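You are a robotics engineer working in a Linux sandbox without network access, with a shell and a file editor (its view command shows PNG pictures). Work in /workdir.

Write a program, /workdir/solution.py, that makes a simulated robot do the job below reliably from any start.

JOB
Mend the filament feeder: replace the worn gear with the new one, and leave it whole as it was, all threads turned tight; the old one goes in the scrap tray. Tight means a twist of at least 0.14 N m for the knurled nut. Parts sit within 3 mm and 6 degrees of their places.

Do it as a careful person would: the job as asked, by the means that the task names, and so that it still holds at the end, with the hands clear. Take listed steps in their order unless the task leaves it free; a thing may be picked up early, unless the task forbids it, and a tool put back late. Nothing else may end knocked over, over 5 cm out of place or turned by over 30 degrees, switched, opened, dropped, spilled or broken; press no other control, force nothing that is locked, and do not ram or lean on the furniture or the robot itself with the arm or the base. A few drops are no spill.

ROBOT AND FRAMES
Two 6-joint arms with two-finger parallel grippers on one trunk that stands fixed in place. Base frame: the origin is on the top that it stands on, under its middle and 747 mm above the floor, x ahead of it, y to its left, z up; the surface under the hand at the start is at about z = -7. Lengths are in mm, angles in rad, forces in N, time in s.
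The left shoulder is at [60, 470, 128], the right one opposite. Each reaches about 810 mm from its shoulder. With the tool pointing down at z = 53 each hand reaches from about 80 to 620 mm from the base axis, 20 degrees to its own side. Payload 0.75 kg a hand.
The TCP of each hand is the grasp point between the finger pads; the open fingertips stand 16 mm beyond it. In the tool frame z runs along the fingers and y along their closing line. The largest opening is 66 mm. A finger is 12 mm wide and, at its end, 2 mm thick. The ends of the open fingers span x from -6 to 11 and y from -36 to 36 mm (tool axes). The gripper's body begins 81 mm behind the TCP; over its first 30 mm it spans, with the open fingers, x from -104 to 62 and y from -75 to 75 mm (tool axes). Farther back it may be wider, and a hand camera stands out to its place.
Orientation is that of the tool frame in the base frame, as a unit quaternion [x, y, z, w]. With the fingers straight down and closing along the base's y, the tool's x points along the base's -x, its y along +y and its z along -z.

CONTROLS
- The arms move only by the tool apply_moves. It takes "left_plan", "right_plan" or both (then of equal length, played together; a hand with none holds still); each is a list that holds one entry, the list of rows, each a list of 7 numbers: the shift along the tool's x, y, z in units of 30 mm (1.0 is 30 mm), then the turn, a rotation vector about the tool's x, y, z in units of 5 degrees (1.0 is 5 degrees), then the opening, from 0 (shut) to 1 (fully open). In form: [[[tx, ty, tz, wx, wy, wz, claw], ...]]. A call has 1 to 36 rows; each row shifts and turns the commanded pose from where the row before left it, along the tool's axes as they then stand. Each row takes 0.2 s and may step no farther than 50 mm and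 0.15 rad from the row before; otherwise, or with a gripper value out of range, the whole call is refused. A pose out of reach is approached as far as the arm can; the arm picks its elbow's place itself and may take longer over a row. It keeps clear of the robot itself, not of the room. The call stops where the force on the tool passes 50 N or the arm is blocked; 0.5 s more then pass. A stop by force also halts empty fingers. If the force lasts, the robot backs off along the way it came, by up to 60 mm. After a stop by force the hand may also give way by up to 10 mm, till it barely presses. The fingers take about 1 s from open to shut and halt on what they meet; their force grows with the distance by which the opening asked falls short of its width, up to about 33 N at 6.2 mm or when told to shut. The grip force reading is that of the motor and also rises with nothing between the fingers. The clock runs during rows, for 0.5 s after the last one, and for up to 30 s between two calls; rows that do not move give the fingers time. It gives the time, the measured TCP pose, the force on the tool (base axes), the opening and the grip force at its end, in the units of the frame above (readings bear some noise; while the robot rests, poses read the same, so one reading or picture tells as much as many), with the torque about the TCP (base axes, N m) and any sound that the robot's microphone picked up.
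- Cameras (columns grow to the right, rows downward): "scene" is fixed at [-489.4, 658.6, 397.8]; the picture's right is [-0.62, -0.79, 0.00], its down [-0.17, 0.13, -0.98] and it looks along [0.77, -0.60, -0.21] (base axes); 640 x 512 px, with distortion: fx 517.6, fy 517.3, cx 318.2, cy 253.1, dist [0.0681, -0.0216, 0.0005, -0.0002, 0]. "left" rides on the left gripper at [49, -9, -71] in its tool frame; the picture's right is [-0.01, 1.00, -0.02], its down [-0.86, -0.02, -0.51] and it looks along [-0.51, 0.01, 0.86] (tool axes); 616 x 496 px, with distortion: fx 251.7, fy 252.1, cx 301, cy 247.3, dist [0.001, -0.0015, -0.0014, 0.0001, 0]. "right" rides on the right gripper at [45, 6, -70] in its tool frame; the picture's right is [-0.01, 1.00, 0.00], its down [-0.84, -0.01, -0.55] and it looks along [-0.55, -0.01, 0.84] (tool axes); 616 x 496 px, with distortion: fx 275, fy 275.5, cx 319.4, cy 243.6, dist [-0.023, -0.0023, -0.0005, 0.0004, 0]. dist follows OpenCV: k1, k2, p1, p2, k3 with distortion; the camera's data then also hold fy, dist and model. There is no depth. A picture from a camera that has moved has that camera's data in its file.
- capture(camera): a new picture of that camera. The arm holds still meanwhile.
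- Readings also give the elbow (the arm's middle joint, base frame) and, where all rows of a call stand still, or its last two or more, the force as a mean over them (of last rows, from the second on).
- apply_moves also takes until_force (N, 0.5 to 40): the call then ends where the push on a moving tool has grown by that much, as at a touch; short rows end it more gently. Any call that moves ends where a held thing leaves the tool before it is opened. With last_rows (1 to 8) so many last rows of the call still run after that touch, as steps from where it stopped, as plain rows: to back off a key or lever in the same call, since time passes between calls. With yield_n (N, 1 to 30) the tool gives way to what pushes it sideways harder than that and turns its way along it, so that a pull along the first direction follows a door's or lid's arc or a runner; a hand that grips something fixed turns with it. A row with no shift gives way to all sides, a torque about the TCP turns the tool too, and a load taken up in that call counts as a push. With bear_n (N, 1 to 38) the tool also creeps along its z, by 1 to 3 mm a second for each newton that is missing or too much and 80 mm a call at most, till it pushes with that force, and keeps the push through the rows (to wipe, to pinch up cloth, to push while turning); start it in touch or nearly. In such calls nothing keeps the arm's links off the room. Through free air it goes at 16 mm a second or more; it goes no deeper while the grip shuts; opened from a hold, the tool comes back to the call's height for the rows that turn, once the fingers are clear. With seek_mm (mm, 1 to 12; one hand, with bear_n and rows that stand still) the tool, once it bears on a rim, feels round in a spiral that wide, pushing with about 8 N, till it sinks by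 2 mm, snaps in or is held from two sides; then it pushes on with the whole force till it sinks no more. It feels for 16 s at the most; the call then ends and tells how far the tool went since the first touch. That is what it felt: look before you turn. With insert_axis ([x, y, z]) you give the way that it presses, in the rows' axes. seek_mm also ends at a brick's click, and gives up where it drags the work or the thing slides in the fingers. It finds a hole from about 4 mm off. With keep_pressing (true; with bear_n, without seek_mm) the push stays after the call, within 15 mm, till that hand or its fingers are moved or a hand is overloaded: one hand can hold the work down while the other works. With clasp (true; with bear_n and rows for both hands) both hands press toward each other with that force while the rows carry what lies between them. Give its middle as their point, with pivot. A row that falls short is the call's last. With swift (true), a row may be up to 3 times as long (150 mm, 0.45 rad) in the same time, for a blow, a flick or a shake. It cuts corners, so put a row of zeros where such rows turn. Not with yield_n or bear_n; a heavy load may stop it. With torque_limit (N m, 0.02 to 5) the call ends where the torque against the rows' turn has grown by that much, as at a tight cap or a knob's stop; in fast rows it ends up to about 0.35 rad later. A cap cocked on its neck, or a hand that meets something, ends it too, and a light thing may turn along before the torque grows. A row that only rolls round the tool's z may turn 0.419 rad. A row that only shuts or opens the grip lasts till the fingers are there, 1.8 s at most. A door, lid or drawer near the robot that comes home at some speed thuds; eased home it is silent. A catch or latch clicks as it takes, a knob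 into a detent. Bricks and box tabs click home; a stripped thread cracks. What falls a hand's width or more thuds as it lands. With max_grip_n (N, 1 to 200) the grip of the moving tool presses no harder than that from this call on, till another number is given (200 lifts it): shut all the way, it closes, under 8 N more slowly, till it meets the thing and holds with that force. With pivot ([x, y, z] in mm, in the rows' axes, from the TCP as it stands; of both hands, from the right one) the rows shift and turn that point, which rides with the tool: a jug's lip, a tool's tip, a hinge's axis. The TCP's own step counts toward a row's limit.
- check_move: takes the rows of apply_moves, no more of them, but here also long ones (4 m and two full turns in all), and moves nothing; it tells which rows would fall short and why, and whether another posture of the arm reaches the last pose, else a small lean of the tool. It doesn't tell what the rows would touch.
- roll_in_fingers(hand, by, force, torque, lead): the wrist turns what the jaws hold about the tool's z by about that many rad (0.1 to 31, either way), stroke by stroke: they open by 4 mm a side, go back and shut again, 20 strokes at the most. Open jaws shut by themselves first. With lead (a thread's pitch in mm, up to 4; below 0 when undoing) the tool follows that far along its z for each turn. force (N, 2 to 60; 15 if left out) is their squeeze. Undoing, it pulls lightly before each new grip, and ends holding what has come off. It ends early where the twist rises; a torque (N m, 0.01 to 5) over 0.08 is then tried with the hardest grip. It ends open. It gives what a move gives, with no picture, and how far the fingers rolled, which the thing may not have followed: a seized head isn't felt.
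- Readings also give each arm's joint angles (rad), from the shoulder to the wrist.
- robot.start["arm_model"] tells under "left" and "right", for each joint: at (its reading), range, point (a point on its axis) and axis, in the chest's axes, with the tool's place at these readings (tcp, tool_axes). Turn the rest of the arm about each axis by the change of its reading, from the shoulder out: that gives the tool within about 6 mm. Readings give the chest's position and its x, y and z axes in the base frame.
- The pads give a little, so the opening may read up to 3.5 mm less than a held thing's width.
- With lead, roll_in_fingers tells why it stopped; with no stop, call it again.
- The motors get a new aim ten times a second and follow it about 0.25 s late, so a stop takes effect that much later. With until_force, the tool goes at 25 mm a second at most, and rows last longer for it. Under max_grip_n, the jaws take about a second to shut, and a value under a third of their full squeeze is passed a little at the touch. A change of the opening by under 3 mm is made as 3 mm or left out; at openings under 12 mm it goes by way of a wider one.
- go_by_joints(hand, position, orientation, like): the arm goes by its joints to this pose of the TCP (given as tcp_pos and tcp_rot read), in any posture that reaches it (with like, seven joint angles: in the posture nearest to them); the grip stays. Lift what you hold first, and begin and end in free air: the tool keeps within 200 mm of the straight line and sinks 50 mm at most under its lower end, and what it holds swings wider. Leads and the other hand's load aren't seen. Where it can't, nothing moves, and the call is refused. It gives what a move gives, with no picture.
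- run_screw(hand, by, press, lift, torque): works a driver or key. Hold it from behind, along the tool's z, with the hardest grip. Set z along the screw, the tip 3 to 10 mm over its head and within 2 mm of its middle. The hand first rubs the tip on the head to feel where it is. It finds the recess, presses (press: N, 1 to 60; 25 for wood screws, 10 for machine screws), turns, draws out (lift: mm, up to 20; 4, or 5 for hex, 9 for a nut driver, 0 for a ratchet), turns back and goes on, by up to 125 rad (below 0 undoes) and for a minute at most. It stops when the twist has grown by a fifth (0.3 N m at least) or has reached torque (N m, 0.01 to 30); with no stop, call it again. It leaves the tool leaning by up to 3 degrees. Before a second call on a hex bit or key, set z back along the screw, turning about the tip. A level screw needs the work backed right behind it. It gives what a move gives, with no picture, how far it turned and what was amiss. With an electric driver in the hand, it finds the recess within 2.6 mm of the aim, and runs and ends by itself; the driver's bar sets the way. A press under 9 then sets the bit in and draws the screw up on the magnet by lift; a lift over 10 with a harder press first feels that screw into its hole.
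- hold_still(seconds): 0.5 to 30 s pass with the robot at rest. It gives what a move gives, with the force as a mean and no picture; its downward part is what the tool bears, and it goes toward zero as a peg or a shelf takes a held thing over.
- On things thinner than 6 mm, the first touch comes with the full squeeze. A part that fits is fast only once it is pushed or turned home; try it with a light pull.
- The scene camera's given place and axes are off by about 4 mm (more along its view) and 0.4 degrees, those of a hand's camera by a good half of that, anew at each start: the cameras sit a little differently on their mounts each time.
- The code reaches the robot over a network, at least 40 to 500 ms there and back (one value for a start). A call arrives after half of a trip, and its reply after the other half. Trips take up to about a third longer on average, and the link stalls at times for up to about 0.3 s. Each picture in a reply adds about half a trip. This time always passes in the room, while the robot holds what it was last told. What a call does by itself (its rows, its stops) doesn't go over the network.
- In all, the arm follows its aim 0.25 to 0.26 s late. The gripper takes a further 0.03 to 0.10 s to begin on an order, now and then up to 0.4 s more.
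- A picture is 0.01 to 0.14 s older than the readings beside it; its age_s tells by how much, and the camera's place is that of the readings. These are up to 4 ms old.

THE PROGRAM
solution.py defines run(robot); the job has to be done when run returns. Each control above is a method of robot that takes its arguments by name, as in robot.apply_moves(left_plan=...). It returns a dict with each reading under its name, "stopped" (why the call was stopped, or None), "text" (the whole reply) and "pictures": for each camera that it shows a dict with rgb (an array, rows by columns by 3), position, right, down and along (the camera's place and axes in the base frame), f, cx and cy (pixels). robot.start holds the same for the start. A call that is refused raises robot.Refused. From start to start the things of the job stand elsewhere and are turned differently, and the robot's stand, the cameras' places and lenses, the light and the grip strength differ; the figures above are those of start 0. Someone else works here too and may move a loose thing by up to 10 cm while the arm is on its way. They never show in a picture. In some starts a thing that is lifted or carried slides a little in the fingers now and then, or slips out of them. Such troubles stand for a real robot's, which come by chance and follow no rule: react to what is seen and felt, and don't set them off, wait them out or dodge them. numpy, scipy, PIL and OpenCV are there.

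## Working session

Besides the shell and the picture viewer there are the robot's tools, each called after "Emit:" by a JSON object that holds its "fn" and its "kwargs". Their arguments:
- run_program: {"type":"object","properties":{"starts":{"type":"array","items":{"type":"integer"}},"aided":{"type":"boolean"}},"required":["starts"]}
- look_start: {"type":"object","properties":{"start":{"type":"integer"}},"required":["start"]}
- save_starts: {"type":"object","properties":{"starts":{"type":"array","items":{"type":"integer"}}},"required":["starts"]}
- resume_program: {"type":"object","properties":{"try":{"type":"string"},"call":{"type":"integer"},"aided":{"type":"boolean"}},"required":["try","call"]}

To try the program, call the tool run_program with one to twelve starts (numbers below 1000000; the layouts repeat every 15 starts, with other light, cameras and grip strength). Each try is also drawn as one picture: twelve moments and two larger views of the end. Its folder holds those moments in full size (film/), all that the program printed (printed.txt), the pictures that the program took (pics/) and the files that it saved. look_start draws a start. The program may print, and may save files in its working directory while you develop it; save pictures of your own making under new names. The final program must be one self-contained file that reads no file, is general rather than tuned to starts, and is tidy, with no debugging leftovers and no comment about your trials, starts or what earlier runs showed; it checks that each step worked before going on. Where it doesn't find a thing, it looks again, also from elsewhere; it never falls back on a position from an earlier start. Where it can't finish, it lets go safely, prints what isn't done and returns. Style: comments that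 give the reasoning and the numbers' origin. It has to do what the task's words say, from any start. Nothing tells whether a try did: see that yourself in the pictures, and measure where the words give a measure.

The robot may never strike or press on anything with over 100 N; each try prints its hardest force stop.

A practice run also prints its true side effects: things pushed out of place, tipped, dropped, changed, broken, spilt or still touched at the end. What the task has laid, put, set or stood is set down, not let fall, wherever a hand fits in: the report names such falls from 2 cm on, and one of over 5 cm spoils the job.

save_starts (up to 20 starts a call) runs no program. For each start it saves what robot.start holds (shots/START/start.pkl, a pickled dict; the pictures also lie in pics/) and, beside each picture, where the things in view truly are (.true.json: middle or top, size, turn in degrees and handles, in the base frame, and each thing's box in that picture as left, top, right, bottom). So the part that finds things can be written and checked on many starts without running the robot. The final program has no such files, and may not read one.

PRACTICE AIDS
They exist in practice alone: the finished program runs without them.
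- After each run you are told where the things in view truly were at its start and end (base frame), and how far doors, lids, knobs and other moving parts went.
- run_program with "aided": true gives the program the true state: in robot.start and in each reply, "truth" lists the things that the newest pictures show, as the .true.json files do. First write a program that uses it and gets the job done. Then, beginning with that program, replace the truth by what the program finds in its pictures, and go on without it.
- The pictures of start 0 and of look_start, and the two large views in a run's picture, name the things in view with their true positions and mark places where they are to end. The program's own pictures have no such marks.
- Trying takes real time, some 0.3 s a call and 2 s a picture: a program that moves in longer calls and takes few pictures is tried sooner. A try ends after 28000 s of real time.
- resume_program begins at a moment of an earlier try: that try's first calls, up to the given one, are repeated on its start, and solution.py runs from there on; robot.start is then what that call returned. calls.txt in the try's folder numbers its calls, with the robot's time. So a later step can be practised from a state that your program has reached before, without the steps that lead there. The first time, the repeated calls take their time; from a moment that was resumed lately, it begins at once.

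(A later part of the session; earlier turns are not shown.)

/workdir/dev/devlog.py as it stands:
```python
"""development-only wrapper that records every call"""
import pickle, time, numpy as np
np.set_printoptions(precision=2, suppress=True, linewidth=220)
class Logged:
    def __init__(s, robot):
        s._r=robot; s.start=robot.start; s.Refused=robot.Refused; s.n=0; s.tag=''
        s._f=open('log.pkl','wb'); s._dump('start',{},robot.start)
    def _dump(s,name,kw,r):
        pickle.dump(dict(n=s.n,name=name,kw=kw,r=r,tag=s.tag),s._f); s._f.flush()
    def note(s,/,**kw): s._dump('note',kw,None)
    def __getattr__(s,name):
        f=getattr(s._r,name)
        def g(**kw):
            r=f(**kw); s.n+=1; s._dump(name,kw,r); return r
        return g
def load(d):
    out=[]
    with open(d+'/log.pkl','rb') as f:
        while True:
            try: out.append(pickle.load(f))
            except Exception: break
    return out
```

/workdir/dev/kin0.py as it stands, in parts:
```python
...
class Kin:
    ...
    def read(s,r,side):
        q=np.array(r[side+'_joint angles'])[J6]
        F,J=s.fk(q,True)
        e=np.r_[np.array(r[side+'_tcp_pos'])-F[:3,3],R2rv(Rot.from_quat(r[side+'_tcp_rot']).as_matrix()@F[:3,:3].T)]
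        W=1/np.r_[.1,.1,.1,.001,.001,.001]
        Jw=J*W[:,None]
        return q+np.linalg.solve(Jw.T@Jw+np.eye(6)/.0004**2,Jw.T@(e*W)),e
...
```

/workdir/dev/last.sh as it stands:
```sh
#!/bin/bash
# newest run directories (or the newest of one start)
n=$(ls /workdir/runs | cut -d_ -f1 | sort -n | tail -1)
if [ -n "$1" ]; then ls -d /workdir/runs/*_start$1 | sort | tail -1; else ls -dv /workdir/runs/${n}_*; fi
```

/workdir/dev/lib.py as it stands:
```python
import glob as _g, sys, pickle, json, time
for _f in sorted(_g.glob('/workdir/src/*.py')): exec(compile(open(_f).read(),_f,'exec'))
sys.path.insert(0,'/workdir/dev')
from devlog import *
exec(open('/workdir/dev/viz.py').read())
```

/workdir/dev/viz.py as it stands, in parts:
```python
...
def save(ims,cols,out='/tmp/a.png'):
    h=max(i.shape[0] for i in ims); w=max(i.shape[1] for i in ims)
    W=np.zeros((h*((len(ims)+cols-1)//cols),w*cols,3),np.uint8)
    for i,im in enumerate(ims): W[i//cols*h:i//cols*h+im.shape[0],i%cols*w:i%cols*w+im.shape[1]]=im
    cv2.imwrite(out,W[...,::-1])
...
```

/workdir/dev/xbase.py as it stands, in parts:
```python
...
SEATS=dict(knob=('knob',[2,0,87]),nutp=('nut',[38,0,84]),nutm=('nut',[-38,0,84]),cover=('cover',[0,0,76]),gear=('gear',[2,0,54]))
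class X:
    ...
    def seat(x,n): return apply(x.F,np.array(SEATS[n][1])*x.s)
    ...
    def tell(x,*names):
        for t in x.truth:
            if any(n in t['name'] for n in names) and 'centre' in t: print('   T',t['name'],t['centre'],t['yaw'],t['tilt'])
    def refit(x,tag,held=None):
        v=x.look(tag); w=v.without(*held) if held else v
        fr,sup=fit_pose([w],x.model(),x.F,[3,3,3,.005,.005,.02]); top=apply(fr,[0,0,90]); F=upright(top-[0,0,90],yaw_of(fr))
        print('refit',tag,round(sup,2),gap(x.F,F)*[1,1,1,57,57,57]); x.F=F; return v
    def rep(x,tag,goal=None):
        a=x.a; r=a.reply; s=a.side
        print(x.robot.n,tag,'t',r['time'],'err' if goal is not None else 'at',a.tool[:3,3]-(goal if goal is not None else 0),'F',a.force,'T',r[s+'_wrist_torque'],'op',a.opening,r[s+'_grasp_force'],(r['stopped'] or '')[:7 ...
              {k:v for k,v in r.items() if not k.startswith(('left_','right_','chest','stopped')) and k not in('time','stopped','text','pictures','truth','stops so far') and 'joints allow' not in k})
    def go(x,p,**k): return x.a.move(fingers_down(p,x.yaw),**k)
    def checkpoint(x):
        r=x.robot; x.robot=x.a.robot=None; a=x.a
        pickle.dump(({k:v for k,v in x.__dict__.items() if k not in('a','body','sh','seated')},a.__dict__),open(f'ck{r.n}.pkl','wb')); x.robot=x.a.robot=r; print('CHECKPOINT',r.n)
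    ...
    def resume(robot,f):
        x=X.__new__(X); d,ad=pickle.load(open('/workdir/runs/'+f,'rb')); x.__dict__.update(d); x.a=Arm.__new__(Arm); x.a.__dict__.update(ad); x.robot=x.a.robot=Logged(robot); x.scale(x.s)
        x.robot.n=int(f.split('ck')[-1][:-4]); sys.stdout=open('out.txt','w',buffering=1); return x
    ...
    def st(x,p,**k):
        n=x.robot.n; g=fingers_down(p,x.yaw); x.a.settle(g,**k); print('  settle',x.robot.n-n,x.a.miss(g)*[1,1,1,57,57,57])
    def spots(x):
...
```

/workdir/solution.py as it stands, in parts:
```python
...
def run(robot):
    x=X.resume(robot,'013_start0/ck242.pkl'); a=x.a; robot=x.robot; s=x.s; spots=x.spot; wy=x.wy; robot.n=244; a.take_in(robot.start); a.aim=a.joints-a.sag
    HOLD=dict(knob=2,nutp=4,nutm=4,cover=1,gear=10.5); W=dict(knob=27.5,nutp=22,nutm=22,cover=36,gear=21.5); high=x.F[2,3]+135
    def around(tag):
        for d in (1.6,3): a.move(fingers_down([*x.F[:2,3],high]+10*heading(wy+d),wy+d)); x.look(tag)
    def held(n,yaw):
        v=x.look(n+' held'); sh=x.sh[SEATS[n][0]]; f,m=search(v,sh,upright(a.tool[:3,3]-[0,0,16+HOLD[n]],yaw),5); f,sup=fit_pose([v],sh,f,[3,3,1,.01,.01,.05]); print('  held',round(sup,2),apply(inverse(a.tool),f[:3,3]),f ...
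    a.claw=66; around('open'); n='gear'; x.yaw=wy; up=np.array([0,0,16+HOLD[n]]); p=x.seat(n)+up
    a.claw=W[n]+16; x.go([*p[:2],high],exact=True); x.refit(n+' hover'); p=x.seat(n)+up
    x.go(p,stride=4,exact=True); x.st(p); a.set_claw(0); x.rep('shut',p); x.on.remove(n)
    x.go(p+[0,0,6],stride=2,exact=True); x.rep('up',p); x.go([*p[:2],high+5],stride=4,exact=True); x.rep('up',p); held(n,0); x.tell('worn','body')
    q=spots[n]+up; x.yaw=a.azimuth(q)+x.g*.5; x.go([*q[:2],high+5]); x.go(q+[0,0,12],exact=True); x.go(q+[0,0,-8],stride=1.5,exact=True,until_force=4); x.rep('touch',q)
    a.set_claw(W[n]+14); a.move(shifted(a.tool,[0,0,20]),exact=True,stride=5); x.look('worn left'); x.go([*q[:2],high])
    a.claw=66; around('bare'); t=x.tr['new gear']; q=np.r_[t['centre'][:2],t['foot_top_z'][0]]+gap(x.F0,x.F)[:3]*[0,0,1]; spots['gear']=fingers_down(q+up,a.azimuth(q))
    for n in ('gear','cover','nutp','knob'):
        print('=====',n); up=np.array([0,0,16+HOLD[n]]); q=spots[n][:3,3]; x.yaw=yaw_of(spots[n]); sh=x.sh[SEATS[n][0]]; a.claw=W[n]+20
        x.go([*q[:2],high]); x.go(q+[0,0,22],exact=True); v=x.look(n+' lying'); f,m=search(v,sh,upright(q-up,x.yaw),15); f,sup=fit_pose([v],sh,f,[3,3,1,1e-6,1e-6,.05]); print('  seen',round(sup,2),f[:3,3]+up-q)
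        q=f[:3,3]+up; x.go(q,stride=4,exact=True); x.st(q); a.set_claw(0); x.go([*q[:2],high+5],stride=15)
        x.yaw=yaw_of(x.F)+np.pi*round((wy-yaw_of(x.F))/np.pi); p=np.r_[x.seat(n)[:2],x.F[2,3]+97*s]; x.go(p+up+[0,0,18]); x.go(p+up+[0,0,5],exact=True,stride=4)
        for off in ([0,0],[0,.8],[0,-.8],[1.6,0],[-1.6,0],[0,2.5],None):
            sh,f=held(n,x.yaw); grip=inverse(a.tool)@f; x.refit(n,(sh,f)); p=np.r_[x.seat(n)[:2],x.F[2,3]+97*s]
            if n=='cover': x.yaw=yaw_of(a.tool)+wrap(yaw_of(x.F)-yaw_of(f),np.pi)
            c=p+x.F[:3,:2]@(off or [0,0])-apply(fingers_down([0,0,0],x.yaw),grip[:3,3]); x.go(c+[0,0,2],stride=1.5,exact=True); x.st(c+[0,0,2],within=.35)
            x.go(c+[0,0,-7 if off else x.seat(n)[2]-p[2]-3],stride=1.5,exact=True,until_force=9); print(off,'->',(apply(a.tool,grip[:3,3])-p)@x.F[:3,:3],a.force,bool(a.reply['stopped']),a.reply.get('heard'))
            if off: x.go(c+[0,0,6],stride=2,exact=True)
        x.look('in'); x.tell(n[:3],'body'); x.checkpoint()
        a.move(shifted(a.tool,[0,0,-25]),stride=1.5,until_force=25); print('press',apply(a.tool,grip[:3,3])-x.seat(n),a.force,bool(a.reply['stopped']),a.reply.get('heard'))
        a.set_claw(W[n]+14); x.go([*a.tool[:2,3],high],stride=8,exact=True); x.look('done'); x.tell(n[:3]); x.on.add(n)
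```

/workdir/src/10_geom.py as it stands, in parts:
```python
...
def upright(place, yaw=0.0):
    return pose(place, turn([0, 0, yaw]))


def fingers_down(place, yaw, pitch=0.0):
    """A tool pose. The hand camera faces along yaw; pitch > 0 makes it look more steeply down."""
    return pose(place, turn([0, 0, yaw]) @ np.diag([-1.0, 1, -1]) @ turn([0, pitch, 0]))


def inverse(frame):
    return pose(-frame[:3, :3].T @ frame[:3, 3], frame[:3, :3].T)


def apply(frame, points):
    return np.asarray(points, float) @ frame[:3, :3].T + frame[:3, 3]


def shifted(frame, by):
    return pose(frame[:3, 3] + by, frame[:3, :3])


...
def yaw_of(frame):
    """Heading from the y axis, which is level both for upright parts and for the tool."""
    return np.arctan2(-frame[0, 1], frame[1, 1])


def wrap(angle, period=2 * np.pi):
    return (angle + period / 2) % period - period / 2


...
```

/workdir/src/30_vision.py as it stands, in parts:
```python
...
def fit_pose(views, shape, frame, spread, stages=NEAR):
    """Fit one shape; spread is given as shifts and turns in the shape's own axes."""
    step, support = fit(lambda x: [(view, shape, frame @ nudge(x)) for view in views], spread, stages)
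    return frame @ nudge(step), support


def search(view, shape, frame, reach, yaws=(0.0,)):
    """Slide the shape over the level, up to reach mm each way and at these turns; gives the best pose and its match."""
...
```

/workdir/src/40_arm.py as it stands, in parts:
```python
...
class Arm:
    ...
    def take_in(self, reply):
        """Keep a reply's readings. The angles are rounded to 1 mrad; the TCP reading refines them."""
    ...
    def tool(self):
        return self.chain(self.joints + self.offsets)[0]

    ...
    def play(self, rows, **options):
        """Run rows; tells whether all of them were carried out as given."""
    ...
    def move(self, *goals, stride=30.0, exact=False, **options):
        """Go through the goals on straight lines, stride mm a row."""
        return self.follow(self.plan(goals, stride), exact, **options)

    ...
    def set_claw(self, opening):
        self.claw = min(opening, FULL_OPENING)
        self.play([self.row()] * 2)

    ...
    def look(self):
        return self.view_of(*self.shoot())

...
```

View /workdir/start0/pics/000_scene.png

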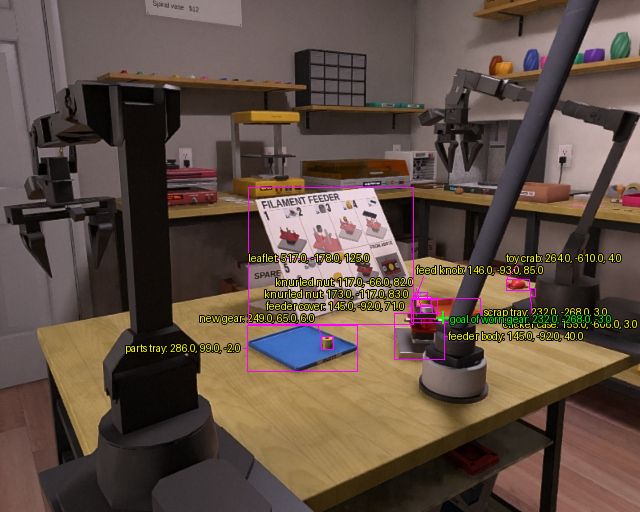

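```bash
cd /workdir && python - <<'E'
s=open('solution.py').read()
s=s.replace("a.claw=66; around('open'); n='gear'","n='gear'")
s=s.replace("a.set_claw(W[n]+14); a.move(shifted(a.tool,[0,0,20]),exact=True,stride=5); x.look('worn left'); x.go([*q[:2],high])","spots['gear']=fingers_down(a.tool[:3,3],x.yaw); a.set_claw(W[n]+14); a.move(shifted(a.tool,[0,0,20]),exact=True,stride=5); x.go([*q[:2],high])")
i=s.index("    a.claw=66; around('bare')"); j=s.index("\n",i)
s=s[:i]+s[j+1:]
open('solution.py','w').write(s)
E
cat solution.py | cut -c1-120
```

```text
exec(open('/workdir/dev/xbase.py').read())
def run(robot):
    x=X.resume(robot,'013_start0/ck242.pkl'); a=x.a; robot=x.robot; s=x.s; spots=x.spot; wy=x.wy; robot.n=244; a.take_in
    HOLD=dict(knob=2,nutp=4,nutm=4,cover=1,gear=10.5); W=dict(knob=27.5,nutp=22,nutm=22,cover=36,gear=21.5); high=x.F[2,
    def around(tag):
        for d in (1.6,3): a.move(fingers_down([*x.F[:2,3],high]+10*heading(wy+d),wy+d)); x.look(tag)
    def held(n,yaw):
        v=x.look(n+' held'); sh=x.sh[SEATS[n][0]]; f,m=search(v,sh,upright(a.tool[:3,3]-[0,0,16+HOLD[n]],yaw),5); f,sup=
    n='gear'; x.yaw=wy; up=np.array([0,0,16+HOLD[n]]); p=x.seat(n)+up
    a.claw=W[n]+16; x.go([*p[:2],high],exact=True); x.refit(n+' hover'); p=x.seat(n)+up
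    x.go(p,stride=4,exact=True); x.st(p); a.set_claw(0); x.rep('shut',p); x.on.remove(n)
    x.go(p+[0,0,6],stride=2,exact=True); x.rep('up',p); x.go([*p[:2],high+5],stride=4,exact=True); x.rep('up',p); held(n
    q=spots[n]+up; x.yaw=a.azimuth(q)+x.g*.5; x.go([*q[:2],high+5]); x.go(q+[0,0,12],exact=True); x.go(q+[0,0,-8],stride
    spots['gear']=fingers_down(a.tool[:3,3],x.yaw); a.set_claw(W[n]+14); a.move(shifted(a.tool,[0,0,20]),exact=True,stri
    for n in ('gear','cover','nutp','knob'):
        print('=====',n); up=np.array([0,0,16+HOLD[n]]); q=spots[n][:3,3]; x.yaw=yaw_of(spots[n]); sh=x.sh[SEATS[n][0]];
        x.go([*q[:2],high]); x.go(q+[0,0,22],exact=True); v=x.look(n+' lying'); f,m=search(v,sh,upright(q-up,x.yaw),15);
        q=f[:3,3]+up; x.go(q,stride=4,exact=True); x.st(q); a.set_claw(0); x.go([*q[:2],high+5],stride=15)
        x.yaw=yaw_of(x.F)+np.pi*round((wy-yaw_of(x.F))/np.pi); p=np.r_[x.seat(n)[:2],x.F[2,3]+97*s]; x.go(p+up+[0,0,18])
        for off in ([0,0],[0,.8],[0,-.8],[1.6,0],[-1.6,0],[0,2.5],None):
            sh,f=held(n,x.yaw); grip=inverse(a.tool)@f; x.refit(n,(sh,f)); p=np.r_[x.seat(n)[:2],x.F[2,3]+97*s]
            if n=='cover': x.yaw=yaw_of(a.tool)+wrap(yaw_of(x.F)-yaw_of(f),np.pi)
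            c=p+x.F[:3,:2]@(off or [0,0])-apply(fingers_down([0,0,0],x.yaw),grip[:3,3]); x.go(c+[0,0,2],stride=1.5,exact
            x.go(c+[0,0,-7 if off else x.seat(n)[2]-p[2]-3],stride=1.5,exact=True,until_force=9); print(off,'->',(apply(
            if off: x.go(c+[0,0,6],stride=2,exact=True)
        x.look('in'); x.tell(n[:3],'body'); x.checkpoint()
        a.move(shifted(a.tool,[0,0,-25]),stride=1.5,until_force=25); print('press',apply(a.tool,grip[:3,3])-x.seat(n),a.
        a.set_claw(W[n]+14); x.go([*a.tool[:2,3],high],stride=8,exact=True); x.look('done'); x.tell(n[:3]); x.on.add(n)
```

Emit:
{"fn": "resume_program", "kwargs": {"try": "013_start0", "call": 244, "aided": true}}

```text
start 0: the program ran to its end; ended at 858 s after 346 calls; force stops 0; side effects: none; picture: runs/017_start0/film.png
truly, at the start (base frame, mm): feeder body middle [145.0, -92.0, 40.0], turned -42.0 degrees; new gear middle [249.0, 65.0, 6.0], turned 90.0 degrees; feeder cover middle [145.0, -92.0, 71.0], turned -42.0 degrees; knurled nut middle [117.0, -66.0, 82.0], turned 49.0 degrees; knurled nut middle [173.0, -117.0, 83.0], turned 80.0 degrees; feed knob middle [146.0, -93.0, 85.0], turned -42.0 degrees; scrap tray top [232.0, -268.0, -3.0], turned -109.0 degrees; scrap tray middle [232.0, -268.0, 3.0], turned -109.0 degrees; leaflet middle [517.0, -178.0, 125.0], turned -84.0 degrees; toy crab middle [264.0, -610.0, 4.0], turned -18.0 degrees; clicker case middle [155.0, -606.0, 3.0], turned 39.0 degrees; parts tray middle [286.0, 99.0, -2.0], turned -87.0 degrees
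truly, at the end (base frame, mm): feeder body middle [141.0, -94.0, 40.0], turned -40.0 degrees; new gear middle [249.0, 65.0, 6.0], turned 90.0 degrees; feeder cover middle [142.0, -95.0, 71.0], turned -40.0 degrees; knurled nut middle [47.0, -209.0, -1.0], turned -112.0 degrees; knurled nut middle [170.0, -119.0, 86.0], turned -61.0 degrees; feed knob middle [143.0, -95.0, 85.0], turned -40.0 degrees; scrap tray top [236.0, -281.0, -3.0], turned -117.0 degrees; scrap tray middle [236.0, -281.0, 3.0], turned -117.0 degrees; parts tray middle [286.0, 99.0, -2.0], turned -87.0 degrees; leaflet middle [517.0, -178.0, 125.0], turned -84.0 degrees
```

```bash
cd /workdir && cat runs/017_start0/out.txt | cut -c1-150 | grep -v "^refit" | grep -v "  held"
```

```text
  settle 1 [-0.15  0.16 -0.21  0.09 -0.12  0.17]
249 shut t 353.2 err [ 0.1  -0.28  0.16] F [-0.5 -2.1  0.5] T [0.16, -0.02, 0.02] op 20.0 33.3  {}
250 up t 354.4 err [ 0.22 -0.03  5.27] F [ 0.   0.8 -4.2] T [0.2, -0.06, -0.03] op 20.0 33.0  {}
251 up t 357.6 err [-0.08  0.51 50.35] F [0.8 1.7 1.4] T [-0.14, 0.0, 0.02] op 0.0 25.8 stopped in row 12 (right hand): the held thing left the tool; 
   T feeder body [141.0, -94.0, 40.0] -40.0 0
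   T worn gear [143.0, -95.0, 56.0] -42.0 0
255 touch t 365.8 err [ 0.37  0.91 -9.49] F [1.5 0.8 4.5] T [0.11, -0.07, 0.02] op 0.0 25.7 stopped in row 13 (right hand): the force on the tool chan
===== gear
  seen 0.13 [ 7.71 -4.17 -0.12]
  settle 8 [-0.59  0.69 -0.56 -1.24 -1.55  0.34]
  settle 2 [-0.03  0.27 -1.17 -0.19 -0.36 -0.13]
[0, 0] -> [ 1.3   0.57 -8.36] [ 0.8 -0.2  3.2] False None
  settle 8 [0.71 1.07 0.64 0.08 0.11 0.09]
[0, 0.8] -> [ 0.22 -1.12 -8.9 ] [-0.3 -0.7  2.3] False None
  settle 7 [-0.14  0.    0.18 -0.2   0.4   0.07]
[0, -0.8] -> [ 1.36 -2.89 -8.42] [-1.1 -0.6  2.7] False None
  settle 5 [ 0.01 -0.06  0.37 -0.08  0.16 -0.07]
[1.6, 0] -> [ 2.28 -0.65 -8.21] [-0.3  0.6  3. ] False None
  settle 1 [-0.33  0.09  0.28  0.01  0.15 -0.29]
[-1.6, 0] -> [-1.63 -0.3  -7.74] [-0.3 -0.1  2.5] False None
  settle 6 [ 0.07 -0.05 -0.57 -0.05  0.   -0.13]
[0, 2.5] -> [-0.64  1.7  -7.59] [-0.6 -0.6  3.1] False None
  settle 2 [ 0.16 -0.25 -0.16 -0.1   0.02 -0.08]
None -> [  0.43  -0.76 -10.8 ] [-0.1 -2.2 -1.6] True None
   T feeder body [141.0, -94.0, 40.0] -40.0 0
   T new gear [249.0, 65.0, 6.0] 90.0 0
   T worn gear [143.0, -95.0, 56.0] -42.0 0
CHECKPOINT 340
press [ 2.69  6.37 21.5 ] [0.7 0.8 6. ] False None
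   T new gear [249.0, 65.0, 6.0] 90.0 0
   T worn gear [143.0, -95.0, 56.0] -39.0 0
===== cover
  seen 0.66 [0.26 0.17 0.61]
  settle 4 [ 0.15 -0.31  1.1  -0.02  0.09 -0.02]
  settle 5 [-0.16  0.06  0.22  0.05  0.06 -0.12]
[0, 0] -> [-0.39 -0.29 -3.89] [-2.1 -5.5 -1.6] True None
  settle 4 [ 0.11 -0.17 -1.02 -0.08  0.16 -0.07]
[0, 0.8] -> [-1.69 -0.24 -4.4 ] [-0.6 -0.9  1.1] True None
  settle 3 [-0.08 -0.31 -0.96 -0.34  0.34  0.03]
[0, -0.8] -> [-0.15 -0.59 -7.41] [0.  0.2 2.7] False None
  settle 4 [-0.22 -0.21  0.92  0.09 -0.13 -0.18]
[1.6, 0] -> [ 2.08  0.36 -4.12] [-0.8 -3.  -0.2] True None
  settle 8 [-0.65 -0.34 -0.86  0.29 -0.07 -0.08]
[-1.6, 0] -> [-1.32 -0.59 -4.97] [ 0.  -2.4 -0.2] True None
  settle 3 [-0.24 -0.   -0.24 -0.07  0.1   0.09]
[0, 2.5] -> [ 0.07  2.41 -3.52] [1.4 1.  3.3] True None
  settle 1 [-0.08 -0.34 -1.07 -0.24 -0.22  0.17]
None -> [  1.37  -0.7  -21.06] [ 0.4 -0.6 -0.1] True None
   T feeder body [141.0, -94.0, 40.0] -40.0 0
   T feeder cover [142.0, -94.0, 71.0] -40.0 0
CHECKPOINT 419
press [ 0.72 -1.08 -0.37] [-0.1 -3.6 -0.4] True None
   T feeder cover [142.0, -94.0, 71.0] -40.0 0
===== nutp
  seen 0.54 [0.81 0.74 0.27]
  settle 1 [ 0.04  0.15  0.75 -0.18 -0.12  0.04]
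  settle 6 [-0.09  0.03  1.03 -0.07  0.02  0.4 ]
[0, 0] -> [ 0.7  -0.33 -8.15] [ 0.1 -0.1  1.5] False None
  settle 5 [ 0.15  0.2  -0.95 -0.08 -0.18 -0.09]
[0, 0.8] -> [ 1.18  0.05 -4.74] [-0.8 -3.5 -2.7] True None
  settle 4 [ 0.04 -0.3   0.8  -0.42 -0.17  0.01]
[0, -0.8] -> [ 0.3   0.46 -5.19] [ 0.1 -2.4  7.5] False None
  settle 6 [-0.28 -0.03 -0.28 -0.3  -0.29  0.05]
[1.6, 0] -> [ 1.04 -0.21 -8.63] [-1.8 -4.   3.7] False None
  settle 8 [-0.47  0.06  1.4  -0.09  0.    0.09]
[-1.6, 0] -> [-1.13  0.25 -4.36] [-1.3 -2.3 -0.5] True None
  settle 8 [-0.17 -0.01  0.97 -0.31 -0.04  0.03]
[0, 2.5] -> [ 1.25  1.41 -4.4 ] [-0.5 -3.9 -0.4] True None
  settle 2 [ 0.1   0.19  0.23 -0.16 -0.18  0.01]
None -> [ 0.81  0.41 -8.76] [ 0.1 -1.8 -4.7] True None
   T feeder body [141.0, -94.0, 40.0] -40.0 0
   T knurled nut [47.0, -209.0, -1.0] -112.0 0
   T knurled nut [170.0, -119.0, 86.0] -60.0 0
CHECKPOINT 506
press [ 0.88 -0.53  3.55] [ 0.8 -0.2 -1. ] True None
   T knurled nut [47.0, -209.0, -1.0] -112.0 0
   T knurled nut [170.0, -119.0, 86.0] -61.0 0
===== knob
  seen 0.66 [ 0.69  0.51 -0.25]
  settle 8 [0.61 1.81 0.43 0.64 0.13 0.15]
  settle 4 [-0.15  0.1   0.08 -0.31  0.21  0.15]
[0, 0] -> [-0.6  -0.19 -6.51] [-0.5  1.6  3.1] False None
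  settle 3 [ 0.11  0.11 -0.62 -0.25  0.13 -0.05]
[0, 0.8] -> [ 0.26  0.41 -0.96] [-1.3 -4.1 -2.1] True None
  settle 2 [ 0.14 -0.17 -1.09 -0.27 -0.22  0.03]
[0, -0.8] -> [-0.19  0.17 -3.24] [-0.8 -1.4 -1.9] True None
  settle 8 [ 0.49 -1.63 -6.06  0.25 -0.43 -0.1 ]
[1.6, 0] -> [ 0.55  1.62 -0.16] [-0.5 -2.7 -0.9] True None
  settle 2 [ 0.24 -0.15  0.8  -0.04 -0.13 -0.02]
[-1.6, 0] -> [-0.84  0.38 -6.55] [0.2 0.4 3.3] False None
  settle 3 [-0.09  0.05 -0.28  0.12  0.04  0.  ]
[0, 2.5] -> [ 0.37  1.21 -0.04] [-0.4 -2.5 -1.8] True None
  settle 3 [ 0.14  0.06  0.23  0.17 -0.33  0.34]
None -> [-0.07  0.12 -8.05] [-0.3 -0.3 -0.1] True None
   T feeder body [141.0, -94.0, 40.0] -40.0 0
   T feed knob [143.0, -96.0, 86.0] -40.0 0
CHECKPOINT 586
press [-0.21  0.52  0.53] [-0.1 -2.6 -2.8] True snap
   T feed knob [143.0, -95.0, 85.0] -40.0 0
```

```bash
cd /workdir && cat > solution.py <<'E'
exec(open('/workdir/dev/xbase.py').read())
def run(robot):
    x=X.resume(robot,'013_start0/ck242.pkl'); a=x.a; robot=x.robot; s=x.s; spots=x.spot; wy=x.wy; robot.n=244; a.take_in(robot.start); a.aim=a.joints-a.sag
    HOLD=dict(knob=2,nutp=4,nutm=4,cover=1,gear=10.5); W=dict(knob=27.5,nutp=22,nutm=22,cover=36,gear=21.5); high=x.F[2,3]+135
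    TOP=dict(knob=97,nutp=92.7,cover=92.7,gear=97)
    def held(n,yaw):
        v=x.look(n+' held'); sh=x.sh[SEATS[n][0]]; f,m=search(v,sh,upright(a.tool[:3,3]-[0,0,16+HOLD[n]],yaw),5); f,sup=fit_pose([v],sh,f,[3,3,1,.01,.01,.05]); print('  held',round(sup,2),apply(inverse(a.tool),f[:3,3]),f[:2,2]*57); return sh,f
    spots['gear']=fingers_down(x.seat('gear')+[0,0,26.5],wy)
    for n in ('gear','cover','nutp','knob'):
        print('=====',n); up=np.array([0,0,16+HOLD[n]]); q=spots[n][:3,3]; x.yaw=yaw_of(spots[n]); sh=x.sh[SEATS[n][0]]; a.claw=W[n]+16
        x.go([*q[:2],high])
        if n!='gear':
            x.go(q+[0,0,22],exact=True); v=x.look(n+' lying'); f,m=search(v,sh,upright(q-up,x.yaw),15); f,sup=fit_pose([v],sh,f,[3,3,1,1e-6,1e-6,.05]); print('  seen',round(sup,2),f[:3,3]+up-q)
            q=f[:3,3]+up
        else: x.on.remove(n)
        x.go(q,stride=4,exact=True); x.st(q); a.set_claw(0); x.go([*q[:2],high+5],stride=15 if n!='gear' else 5,exact=True)
        if a.opening<5: print('lost'); continue
        x.yaw=yaw_of(x.F)+np.pi*round((wy-yaw_of(x.F))/np.pi); p=np.r_[x.seat(n)[:2],x.F[2,3]+TOP[n]*s]; x.go(p+up+[0,0,18]); x.go(p+up+[0,0,8],exact=True,stride=4)
        for off in ([1.5,0],[0,-2],[-1,1],None):
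            sh,f=held(n,x.yaw); grip=inverse(a.tool)@f; x.refit(n,(sh,f)); p=np.r_[x.seat(n)[:2],x.F[2,3]+TOP[n]*s]
            if n=='cover': x.yaw=yaw_of(a.tool)+wrap(yaw_of(x.F)-yaw_of(f),np.pi)
            c=p+x.F[:3,:2]@(off or [0,0])-apply(fingers_down([0,0,0],x.yaw),grip[:3,3]); x.go(c+[0,0,2],stride=1.5,exact=True); x.st(c+[0,0,2],within=.6)
            t=a.reply['time']
            a.play([a.row()]*5,bear_n=6,seek_mm=3); print(off,'->',(apply(a.tool,grip[:3,3])-p)@x.F[:3,:3],round(a.reply['time']-t,1)); x.rep('seek'); print(a.reply['text'][:50],'...',[l for l in a.reply['text'].split('\n') if 'touch' in l or 'seek' in l])
            q0=a.joints.copy(); a.aim=a.joints.copy(); a.play([a.row()]*3); print('  after',(a.joints-q0)*1000,a.force); x.rep('still')
            if off: x.go(c+[0,0,8],stride=3,exact=True); x.go(c+[0,0,8],stride=3,exact=True)
        x.look('in'); x.tell(n[:3],'body'); x.checkpoint()
        a.move(shifted(a.tool,[0,0,-45]),stride=1.5,until_force=15); print('press',apply(a.tool,grip[:3,3])-x.seat(n),a.force,bool(a.reply['stopped']),a.reply.get('heard'))
        a.set_claw(W[n]+14); x.go([*a.tool[:2,3],high],stride=8,exact=True); x.look('done'); x.tell(n[:3]); x.on.add(n)
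E
```

```text
(no output)
```

Emit:
{"fn": "resume_program", "kwargs": {"try": "013_start0", "call": 244, "aided": true}}

```text
start 0: the program ran to its end; ended at 690 s after 166 calls; force stops 1, the hardest at 51 N; side effects: none; picture: runs/018_start0/film.png
truly, at the start (base frame, mm): feeder body middle [145.0, -92.0, 40.0], turned -42.0 degrees; new gear middle [249.0, 65.0, 6.0], turned 90.0 degrees; feeder cover middle [145.0, -92.0, 71.0], turned -42.0 degrees; knurled nut middle [117.0, -66.0, 82.0], turned 49.0 degrees; knurled nut middle [173.0, -117.0, 83.0], turned 80.0 degrees; feed knob middle [146.0, -93.0, 85.0], turned -42.0 degrees; scrap tray top [232.0, -268.0, -3.0], turned -109.0 degrees; scrap tray middle [232.0, -268.0, 3.0], turned -109.0 degrees; leaflet middle [517.0, -178.0, 125.0], turned -84.0 degrees; toy crab middle [264.0, -610.0, 4.0], turned -18.0 degrees; clicker case middle [155.0, -606.0, 3.0], turned 39.0 degrees; parts tray middle [286.0, 99.0, -2.0], turned -87.0 degrees
truly, at the end (base frame, mm): feeder body middle [142.0, -95.0, 40.0], turned -41.0 degrees; idler bearing middle [128.0, -83.0, 52.0], turned -41.0 degrees; new gear middle [249.0, 65.0, 6.0], turned 90.0 degrees; feeder cover middle [261.0, -112.0, -4.0], turned 21.0 degrees; knurled nut middle [47.0, -209.0, -1.0], turned -112.0 degrees; knurled nut middle [170.0, -119.0, 86.0], turned -66.0 degrees; feed knob middle [144.0, -96.0, 87.0], turned -41.0 degrees; worn gear middle [143.0, -96.0, 56.0], turned -38.0 degrees; scrap tray top [232.0, -268.0, -3.0], turned -109.0 degrees; scrap tray middle [232.0, -268.0, 3.0], turned -109.0 degrees; parts tray middle [286.0, 99.0, -2.0], turned -87.0 degrees; leaflet middle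 [517.0, -178.0, 125.0], turned -84.0 degrees
```

```bash
cd /workdir && cat $(dev/last.sh)/out.txt | cut -c1-420 | grep -v settle | grep -v "^time"
```

```text
===== gear
  held 0.6 [-1.34 -0.09 27.88] [ 0.03 -0.19]
refit gear 0.53 [-0.   -0.19  0.6   0.    0.   -0.28]
[1.5, 0] -> [  1.72  -0.61 -44.37] 13.8
261 seek t 384.8 at [146.01 -95.31  69.54] F [-2.1 -1.9 10.6] T [0.19, -0.05, 0.0] op 20.0 33.2  {'the right tool went since the first touch': [-0.6, -2.3, -42.4]}
left_tcp_pos: [395.0, 470.9, 202.5]
le ... ['the right tool went since the first touch: [-0.6, -2.3, -42.4]']
  after [ 0.12  0.   -0.   -0.14  0.   -0.23] [-1.1 -0.8 10. ]
262 still t 386.0 at [146.   -95.3   69.54] F [-1.1 -0.8 10. ] T [0.17, -0.03, -0.01] op 20.0 32.5  {}
  held 0.68 [-1.38 -0.12 27.89] [ 0.09 -0.16]
refit gear 0.52 [ 0.13  0.19 -0.46  0.    0.    0.03]
[0, -2] -> [  1.81  -0.2  -43.91] 16.4
271 seek t 415.7 at [146.11 -95.45  69.55] F [-1.   3.5 11.7] T [-0.32, 0.07, -0.02] op 20.0 32.8  {'the right tool went since the first touch': [2.0, -1.6, -42.2]}
left_tcp_pos: [395.0, 470.9, 202.5]
le ... ['the right tool went since the first touch: [2.0, -1.6, -42.2]']
  after [ 0.04  0.06 -0.13  0.02 -0.09  0.  ] [-0.4  3.  11.7]
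272 still t 416.9 at [146.11 -95.38  69.56] F [-0.4  3.  11.7] T [-0.3, 0.06, -0.04] op 20.0 33.3  {}
  held 0.61 [-1.47 -0.14 27.82] [ 0.21 -0.24]
refit gear 0.52 [ 0.31 -0.26  0.16  0.    0.   -0.11]
[-1, 1] -> [  1.4   -0.78 -41.16] 6.0
280 seek t 434.2 at [145.94 -94.    72.32] F [-0.8 -1.   1.4] T [0.16, -0.08, 0.01] op 20.0 33.1 stopped in row 5 (right hand): it sank and bears again, or is held fro {'the right tool went since the first touch': [0.1, -0.2, -38.0]}
left_tcp_pos: [395.0, 470.9, 202.5]
le ... ['the right tool went since the first touch: [0.1, -0.2, -38.0]']
  after [0. 0. 0. 0. 0. 0.] [-0.5 -0.4 -0.1]
281 still t 435.4 at [145.94 -94.    72.32] F [-0.5 -0.4 -0.1] T [0.06, -0.03, 0.02] op 20.0 32.8  {}
  held 0.62 [-1.46 -0.19 27.91] [ 0.15 -0.3 ]
refit gear 0.54 [-0.49  0.12 -0.45  0.    0.    0.06]
None -> [  1.93  -0.51 -43.79] 12.9
288 seek t 457.3 at [146.04 -94.95  69.39] F [0.7 1.4 3.9] T [-0.08, -0.02, -0.01] op 20.0 33.3 stopped in row 5 (right hand): it sank and bears again, or is held fro {'the right tool went since the first touch': [0.7, -3.1, -42.4]}
left_tcp_pos: [395.0, 470.9, 202.5]
le ... ['the right tool went since the first touch: [0.7, -3.1, -42.4]']
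  after [0. 0. 0. 0. 0. 0.] [0.4 1.  2.1]
289 still t 458.6 at [146.04 -94.95  69.39] F [0.4 1.  2.1] T [-0.15, 0.01, 0.02] op 20.0 33.1  {}
   T feeder body [141.0, -94.0, 40.0] -40.0 0
   T new gear [249.0, 65.0, 6.0] 90.0 0
   T worn gear [143.0, -95.0, 56.0] -37.0 1
CHECKPOINT 290
press [ 0.88 -0.82 -1.74] [ 0.3 -2.5  4.2] True None
   T new gear [249.0, 65.0, 6.0] 90.0 0
   T worn gear [143.0, -94.0, 56.0] -37.0 0
===== cover
  seen 0.09 [-14.74  15.44  -0.16]
lost
===== nutp
  seen 0.53 [0.7  0.68 0.4 ]
  held 0.62 [ 0.85  0.04 19.74] [ 0.08 -0.04]
refit nutp 0.54 [0.47 0.26 0.95 0.   0.   0.1 ]
[1.5, 0] -> [ 0.83 -0.02 -5.45] 7.6
324 seek t 519.2 at [ 174.41 -118.32   96.27] F [0.7 3.2 4.2] T [0.02, -0.03, 0.0] op 20.2 32.8 stopped in row 5 (right hand): it sank and bears again, or is held fro {'the right tool went since the first touch': [-0.4, -0.2, -3.7]}
left_tcp_pos: [395.0, 470.9, 202.5]
le ... ['the right tool went since the first touch: [-0.4, -0.2, -3.7]']
  after [0. 0. 0. 0. 0. 0.] [1.2 3.4 2.3]
325 still t 520.4 at [ 174.41 -118.32   96.27] F [1.2 3.4 2.3] T [-0.15, 0.02, -0.02] op 20.2 32.8  {}
  held 0.57 [ 0.76 -0.11 19.84] [ 0.01 -0.04]
refit nutp 0.54 [ 0.25 -0.86 -0.12  0.    0.   -0.41]
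[0, -2] -> [ 0.6  -0.59 -5.47] 13.8
334 seek t 544.2 at [ 174.   -119.9    96.23] F [-0.1  0.  -2.2] T [-0.3, 0.03, -0.08] op 20.2 32.9 stopped in row 5 (right hand): it sank and bears again, or is held fro {'the right tool went since the first touch': [1.3, -0.6, -5.1]}
left_tcp_pos: [395.0, 470.9, 202.5]
le ... ['the right tool went since the first touch: [1.3, -0.6, -5.1]']
  after [ 0.15 -0.02  0.04  0.08  0.03  0.02] [-0.8 -1.1 -0.8]
335 still t 545.4 at [ 173.93 -119.9    96.23] F [-0.8 -1.1 -0.8] T [0.07, -0.06, 0.02] op 20.2 32.8  {}
  held 0.59 [ 0.72 -0.02 19.48] [-0.09  0.13]
refit nutp 0.55 [-0.05 -0.48 -0.27  0.    0.    0.07]
[-1, 1] -> [ 1.01  0.17 -5.26] 12.0
342 seek t 563.9 at [ 174.49 -120.26   95.81] F [-0.2  2.2 -0.9] T [-0.43, 0.06, 0.01] op 20.0 32.8 stopped in row 5 (right hand): it sank and bears again, or is held fro {'the right tool went since the first touch': [-0.2, -4.7, -4.9]}
left_tcp_pos: [395.0, 470.9, 202.5]
le ... ['the right tool went since the first touch: [-0.2, -4.7, -4.9]']
  after [-0.06 -0.1   0.02  0.2  -0.18 -0.02] [-0.6 -0.9  0.6]
343 still t 565.1 at [ 174.49 -120.23   95.84] F [-0.6 -0.9  0.6] T [0.0, -0.08, -0.01] op 20.0 32.8  {}
  held 0.55 [ 1.45 -0.02 19.03] [0.02 0.02]
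refit nutp 0.56 [ 0.55  0.37  0.27  0.    0.   -0.23]
None -> [ 0.97 -0.34 -5.73] 7.2
350 seek t 578.7 at [ 175.24 -120.42   95.18] F [1.2 2.7 4.7] T [-0.19, 0.04, -0.08] op 19.2 33.0 stopped in row 5 (right hand): it sank and bears again, or is held fro {'the right tool went since the first touch': [0.1, -2.9, -5.1]}
left_tcp_pos: [395.0, 470.9, 202.5]
le ... ['the right tool went since the first touch: [0.1, -2.9, -5.1]']
  after [-0.87 -0.31  0.92  0.58 -0.57  0.1 ] [1.  2.1 3.4]
351 still t 579.9 at [ 175.39 -120.66   95.04] F [1.  2.1 3.4] T [-0.08, 0.06, -0.09] op 19.2 33.2  {}
   T feeder body [142.0, -95.0, 40.0] -41.0 0
   T knurled nut [47.0, -209.0, -1.0] -112.0 0
   T knurled nut [170.0, -119.0, 86.0] -66.0 0
CHECKPOINT 352
press [ 0.74 -0.9   2.55] [-1.1 -1.9 -4.4] True None
   T knurled nut [47.0, -209.0, -1.0] -112.0 0
   T knurled nut [170.0, -119.0, 86.0] -66.0 0
===== knob
  seen 0.67 [0.96 0.42 0.01]
  held 0.59 [ 0.1  -0.06 17.86] [ 0.06 -0.13]
refit knob 0.5 [-0.29 -0.41 -0.33  0.    0.   -0.18]
[1.5, 0] -> [-0.23  0.24 -9.6 ] 9.0
377 seek t 623.6 at [146.63 -95.43  94.03] F [0.3 1.3 4.7] T [0.03, -0.06, 0.06] op 26.5 33.6 stopped in row 5 (right hand): it sank and bears again, or is held fro {'the right tool went since the first touch': [-2.0, -1.1, -8.7]}
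left_tcp_pos: [395.0, 470.9, 202.5]
le ... ['the right tool went since the first touch: [-2.0, -1.1, -8.7]']
  after [0. 0. 0. 0. 0. 0.] [0.1 1.3 4.7]
378 still t 624.8 at [146.63 -95.43  94.03] F [0.1 1.3 4.7] T [-0.07, 0.04, 0.02] op 26.5 32.8  {}
  held 0.6 [ 0.07 -0.08 17.92] [ 0.02 -0.13]
refit knob 0.49 [-0.02  1.15  0.62  0.    0.   -0.02]
[0, -2] -> [  1.04  -1.15 -10.49] 8.7
386 seek t 641.9 at [146.79 -96.38  93.82] F [0.5 1.6 4.3] T [-0.19, 0.01, -0.01] op 26.5 32.5 stopped in row 5 (right hand): it sank and bears again, or is held fro {'the right tool went since the first touch': [0.8, -2.6, -8.7]}
left_tcp_pos: [395.1, 470.9, 202.5]
le ... ['the right tool went since the first touch: [0.8, -2.6, -8.7]']
  after [0. 0. 0. 0. 0. 0.] [0.2 2.5 4.5]
387 still t 643.1 at [146.79 -96.38  93.82] F [0.2 2.5 4.5] T [-0.18, 0.02, 0.02] op 26.5 32.7  {}
  held 0.55 [ 0.11  0.07 17.7 ] [ 0.14 -0.15]
refit knob 0.47 [-0.09 -0.49 -0.4   0.    0.   -0.04]
[-1, 1] -> [-0.43  5.   -1.38] 17.7
395 seek t 669.4 at [149.39 -91.34 102.31] F [ 1.3 -2.7  5.1] T [0.05, -0.07, 0.05] op 26.5 33.0  {'the right tool went since the first touch': [2.2, 0.2, -0.2]}
left_tcp_pos: [395.0, 470.9, 202.5]
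le ... ['the right tool went since the first touch: [2.2, 0.2, -0.2]']
  after [ 0.08  0.    0.   -0.09  0.    1.84] [ 1.6 -3.2  4.3]
396 still t 670.6 at [149.37 -91.34 102.3 ] F [ 1.6 -3.2  4.3] T [-0.02, -0.08, 0.04] op 26.5 33.3  {}
  held 0.59 [-0.12 -0.04 17.68] [ 0.09 -0.05]
refit knob 0.48 [-0.25 -0.34 -0.46  0.    0.    0.16]
None -> [ 0.64  0.2  -9.6 ] 3.3
404 seek t 682.0 at [146.77 -95.65  93.62] F [-0.4  1.   5.9] T [0.13, -0.03, 0.03] op 26.5 32.7 stopped in row 5 (right hand): it sank and bears again, or is held fro {'the right tool went since the first touch': [0.1, -0.3, -6.9]}
left_tcp_pos: [395.0, 470.9, 202.5]
le ... ['the right tool went since the first touch: [0.1, -0.3, -6.9]']
  after [0. 0. 0. 0. 0. 0.] [-0.6  1.3  4.2]
405 still t 683.3 at [146.77 -95.65  93.62] F [-0.6  1.3  4.2] T [0.03, 0.02, 0.02] op 26.5 33.4  {}
   T feeder body [142.0, -95.0, 40.0] -41.0 0
   T feed knob [143.0, -95.0, 86.0] -41.0 1
CHECKPOINT 406
press [ 0.85 -0.26  0.37] [0.1 0.8 4.4] True None
   T feed knob [144.0, -96.0, 87.0] -41.0 0
```

```bash
cd /workdir && cat dev/layouts.py | cut -c1-200; python dev/layouts.py; python - <<'E'
exec(open('/workdir/dev/lib.py').read())
L=load('runs/018_start0')
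for e in L:
    r=e['r']
    if r and r.get('stopped') and '50' in r['stopped']: print(e['n'],e['tag'],r['stopped'],r['right_tcp_pos'],{k:v for k,v in e['kw'].items() if 'plan' not in k})
print(set(e['r']['stopped'].split(':',1)[1][:200] for e in L if e['r'] and e['r'].get('stopped')))
for e in L:
    if e['name']=='capture':
        for t in e['r']['truth']:
            if t['name']=='feeder cover': print(e['n'],t['centre'],t['yaw'],end='; ')
E
```

```text
exec(open('/workdir/dev/lib.py').read())
def layout(s,k=.3):
    d=json.load(open(f'/workdir/shots/{s}/pics/000_scene.true.json'))['things']
    for c in ('left','right'): d+=json.load(open(f'/workdir/shots/{s}/pics/000_{c}.true.json'))['things']
    im=np.full((int(950*k),int(1100*k),3),255,np.uint8); P=lambda p:np.round(np.stack([550-np.array(p)[...,1],650-np.array(p)[...,0]],-1)*k).astype(np.int32)
    col={'feeder body':(0,0,0),'feeder cover':(255,0,0),'parts tray':(0,0,255),'scrap tray':(255,140,0),'new gear':(200,170,0),'leaflet':(0,150,0),'toy crab':(255,0,255),'clicker case':(255,0,255)}
    for t in d:
        if t['name'] in col and 'centre' in t: cv2.polylines(im,[P(apply(upright(t['centre'],np.radians(t['yaw'])),level(rectangle(*t['size'][:2]),0)))],True,col[t['name']],1)
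    for g in (1,-1): cv2.circle(im,tuple(P([60,g*470]).tolist()),int(570*k),(170,170,170),1); cv2.circle(im,tuple(P([60,g*470]).tolist()),int(100*k),(170,170,170),1)
    cv2.circle(im,tuple(P([0,0]).tolist()),int(55*k),(90,90,90),-1); cv2.putText(im,str(s),(4,16),0,.6,(0,0,0),1); im[-1]=0; im[:,-1]=0
    return im,P
if __name__=='__main__': save([layout(s,.27)[0] for s in range(15)],5)
{' the force on the tool passed its limit at 51 N (the readings are from after the stop); the commanded pose is now the measured one', " the force on the tool changed by as much as was asked; the commanded pose now lies on the row's line, as far along as the tool got", ' it sank and bears again, or is held from two sides; the commanded pose is now the measured one'}
257 [328.0, -150.0, -4.0] 23.0; 258 [328.0, -150.0, -4.0] 23.0; 265 [328.0, -150.0, -4.0] 23.0; 266 [328.0, -150.0, -4.0] 23.0; 275 [328.0, -150.0, -4.0] 23.0; 276 [328.0, -150.0, -4.0] 23.0; 284 [328.0, -150.0, -4.0] 23.0; 285 [328.0, -150.0, -4.0] 23.0; 290 [328.0, -150.0, -4.0] 23.0; 294 [328.0, -150.0, -4.0] 23.0; 297 [292.0, -104.0, -4.0] 17.0; 311 [261.0, -112.0, -4.0] 21.0; 318 [261.0, -112.0, -4.0] 21.0; 319 [261.0, -112.0, -4.0] 21.0; 328 [261.0, -112.0, -4.0] 21.0; 329 [261.0, -112.0, -4.0] 21.0; 338 [261.0, -112.0, -4.0] 21.0; 339 [261.0, -112.0, -4.0] 21.0; 346 [261.0, -112.0, -4.0] 21.0; 347 [261.0, -112.0, -4.0] 21.0; 352 [261.0, -112.0, -4.0] 21.0; 356 [261.0, -112.0, -4.0] 21.0; 359 [261.0, -112.0, -4.0] 21.0; 372 [261.0, -112.0, -4.0] 21.0; 373 [261.0, -112.0, -4.0] 21.0; 381 [261.0, -112.0, -4.0] 21.0; 382 [261.0, -112.0, -4.0] 21.0; 390 [261.0, -112.0, -4.0] 21.0; 391 [261.0, -112.0, -4.0] 21.0; 399 [261.0, -112.0, -4.0] 21.0; 400 [261.0, -112.0, -4.0] 21.0; 406 [261.0, -112.0, -4.0] 21.0; 410 [261.0, -112.0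, -4.0] 21.0; 
```

View /tmp/a.png

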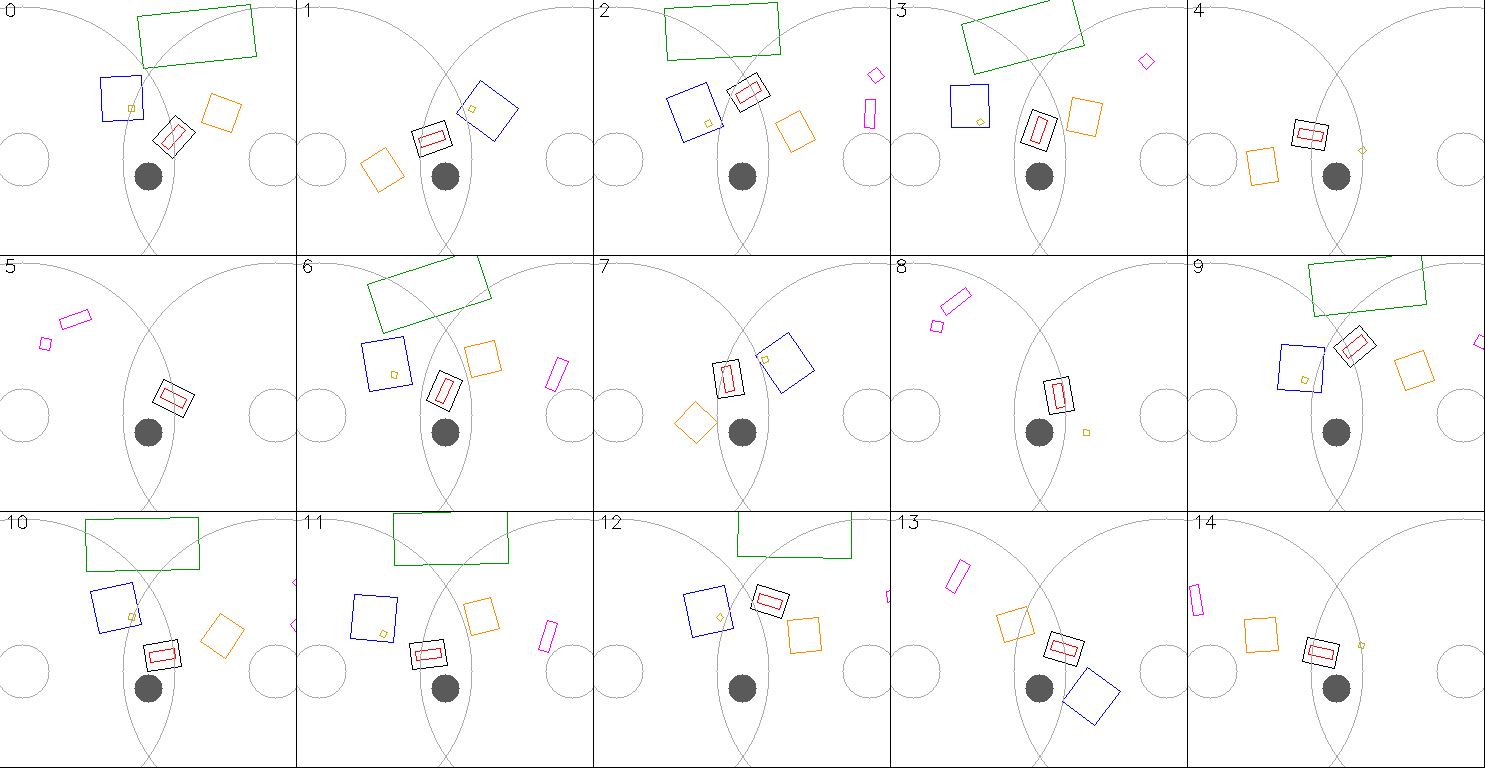

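```bash
cd /workdir && python - <<'E'
exec(open('/workdir/dev/lib.py').read())
L=load('runs/018_start0')
for e in L:
    r=e['r']
    if r and r.get('stopped') and 'limit' in r['stopped']: print(e['n'],e['tag'],r['right_tcp_pos'],{k:v for k,v in e['kw'].items() if 'plan' not in k})
ims=[]
for s in (0,5,7,12):
    L=load(f'runs/005_start{s}')
    for e in L:
        if e['name']=='capture' and e['tag']=='survey':
            p=list(e['r']['pictures'].values())[0]; ims.append(cv2.resize(p['rgb'],None,fx=.6,fy=.6,interpolation=cv2.INTER_AREA))
save(ims,4,'/tmp/b.png'); print(len(ims))
E
```

```text
303 cover lying [319.8, -138.3, 15.2] {}
16
```

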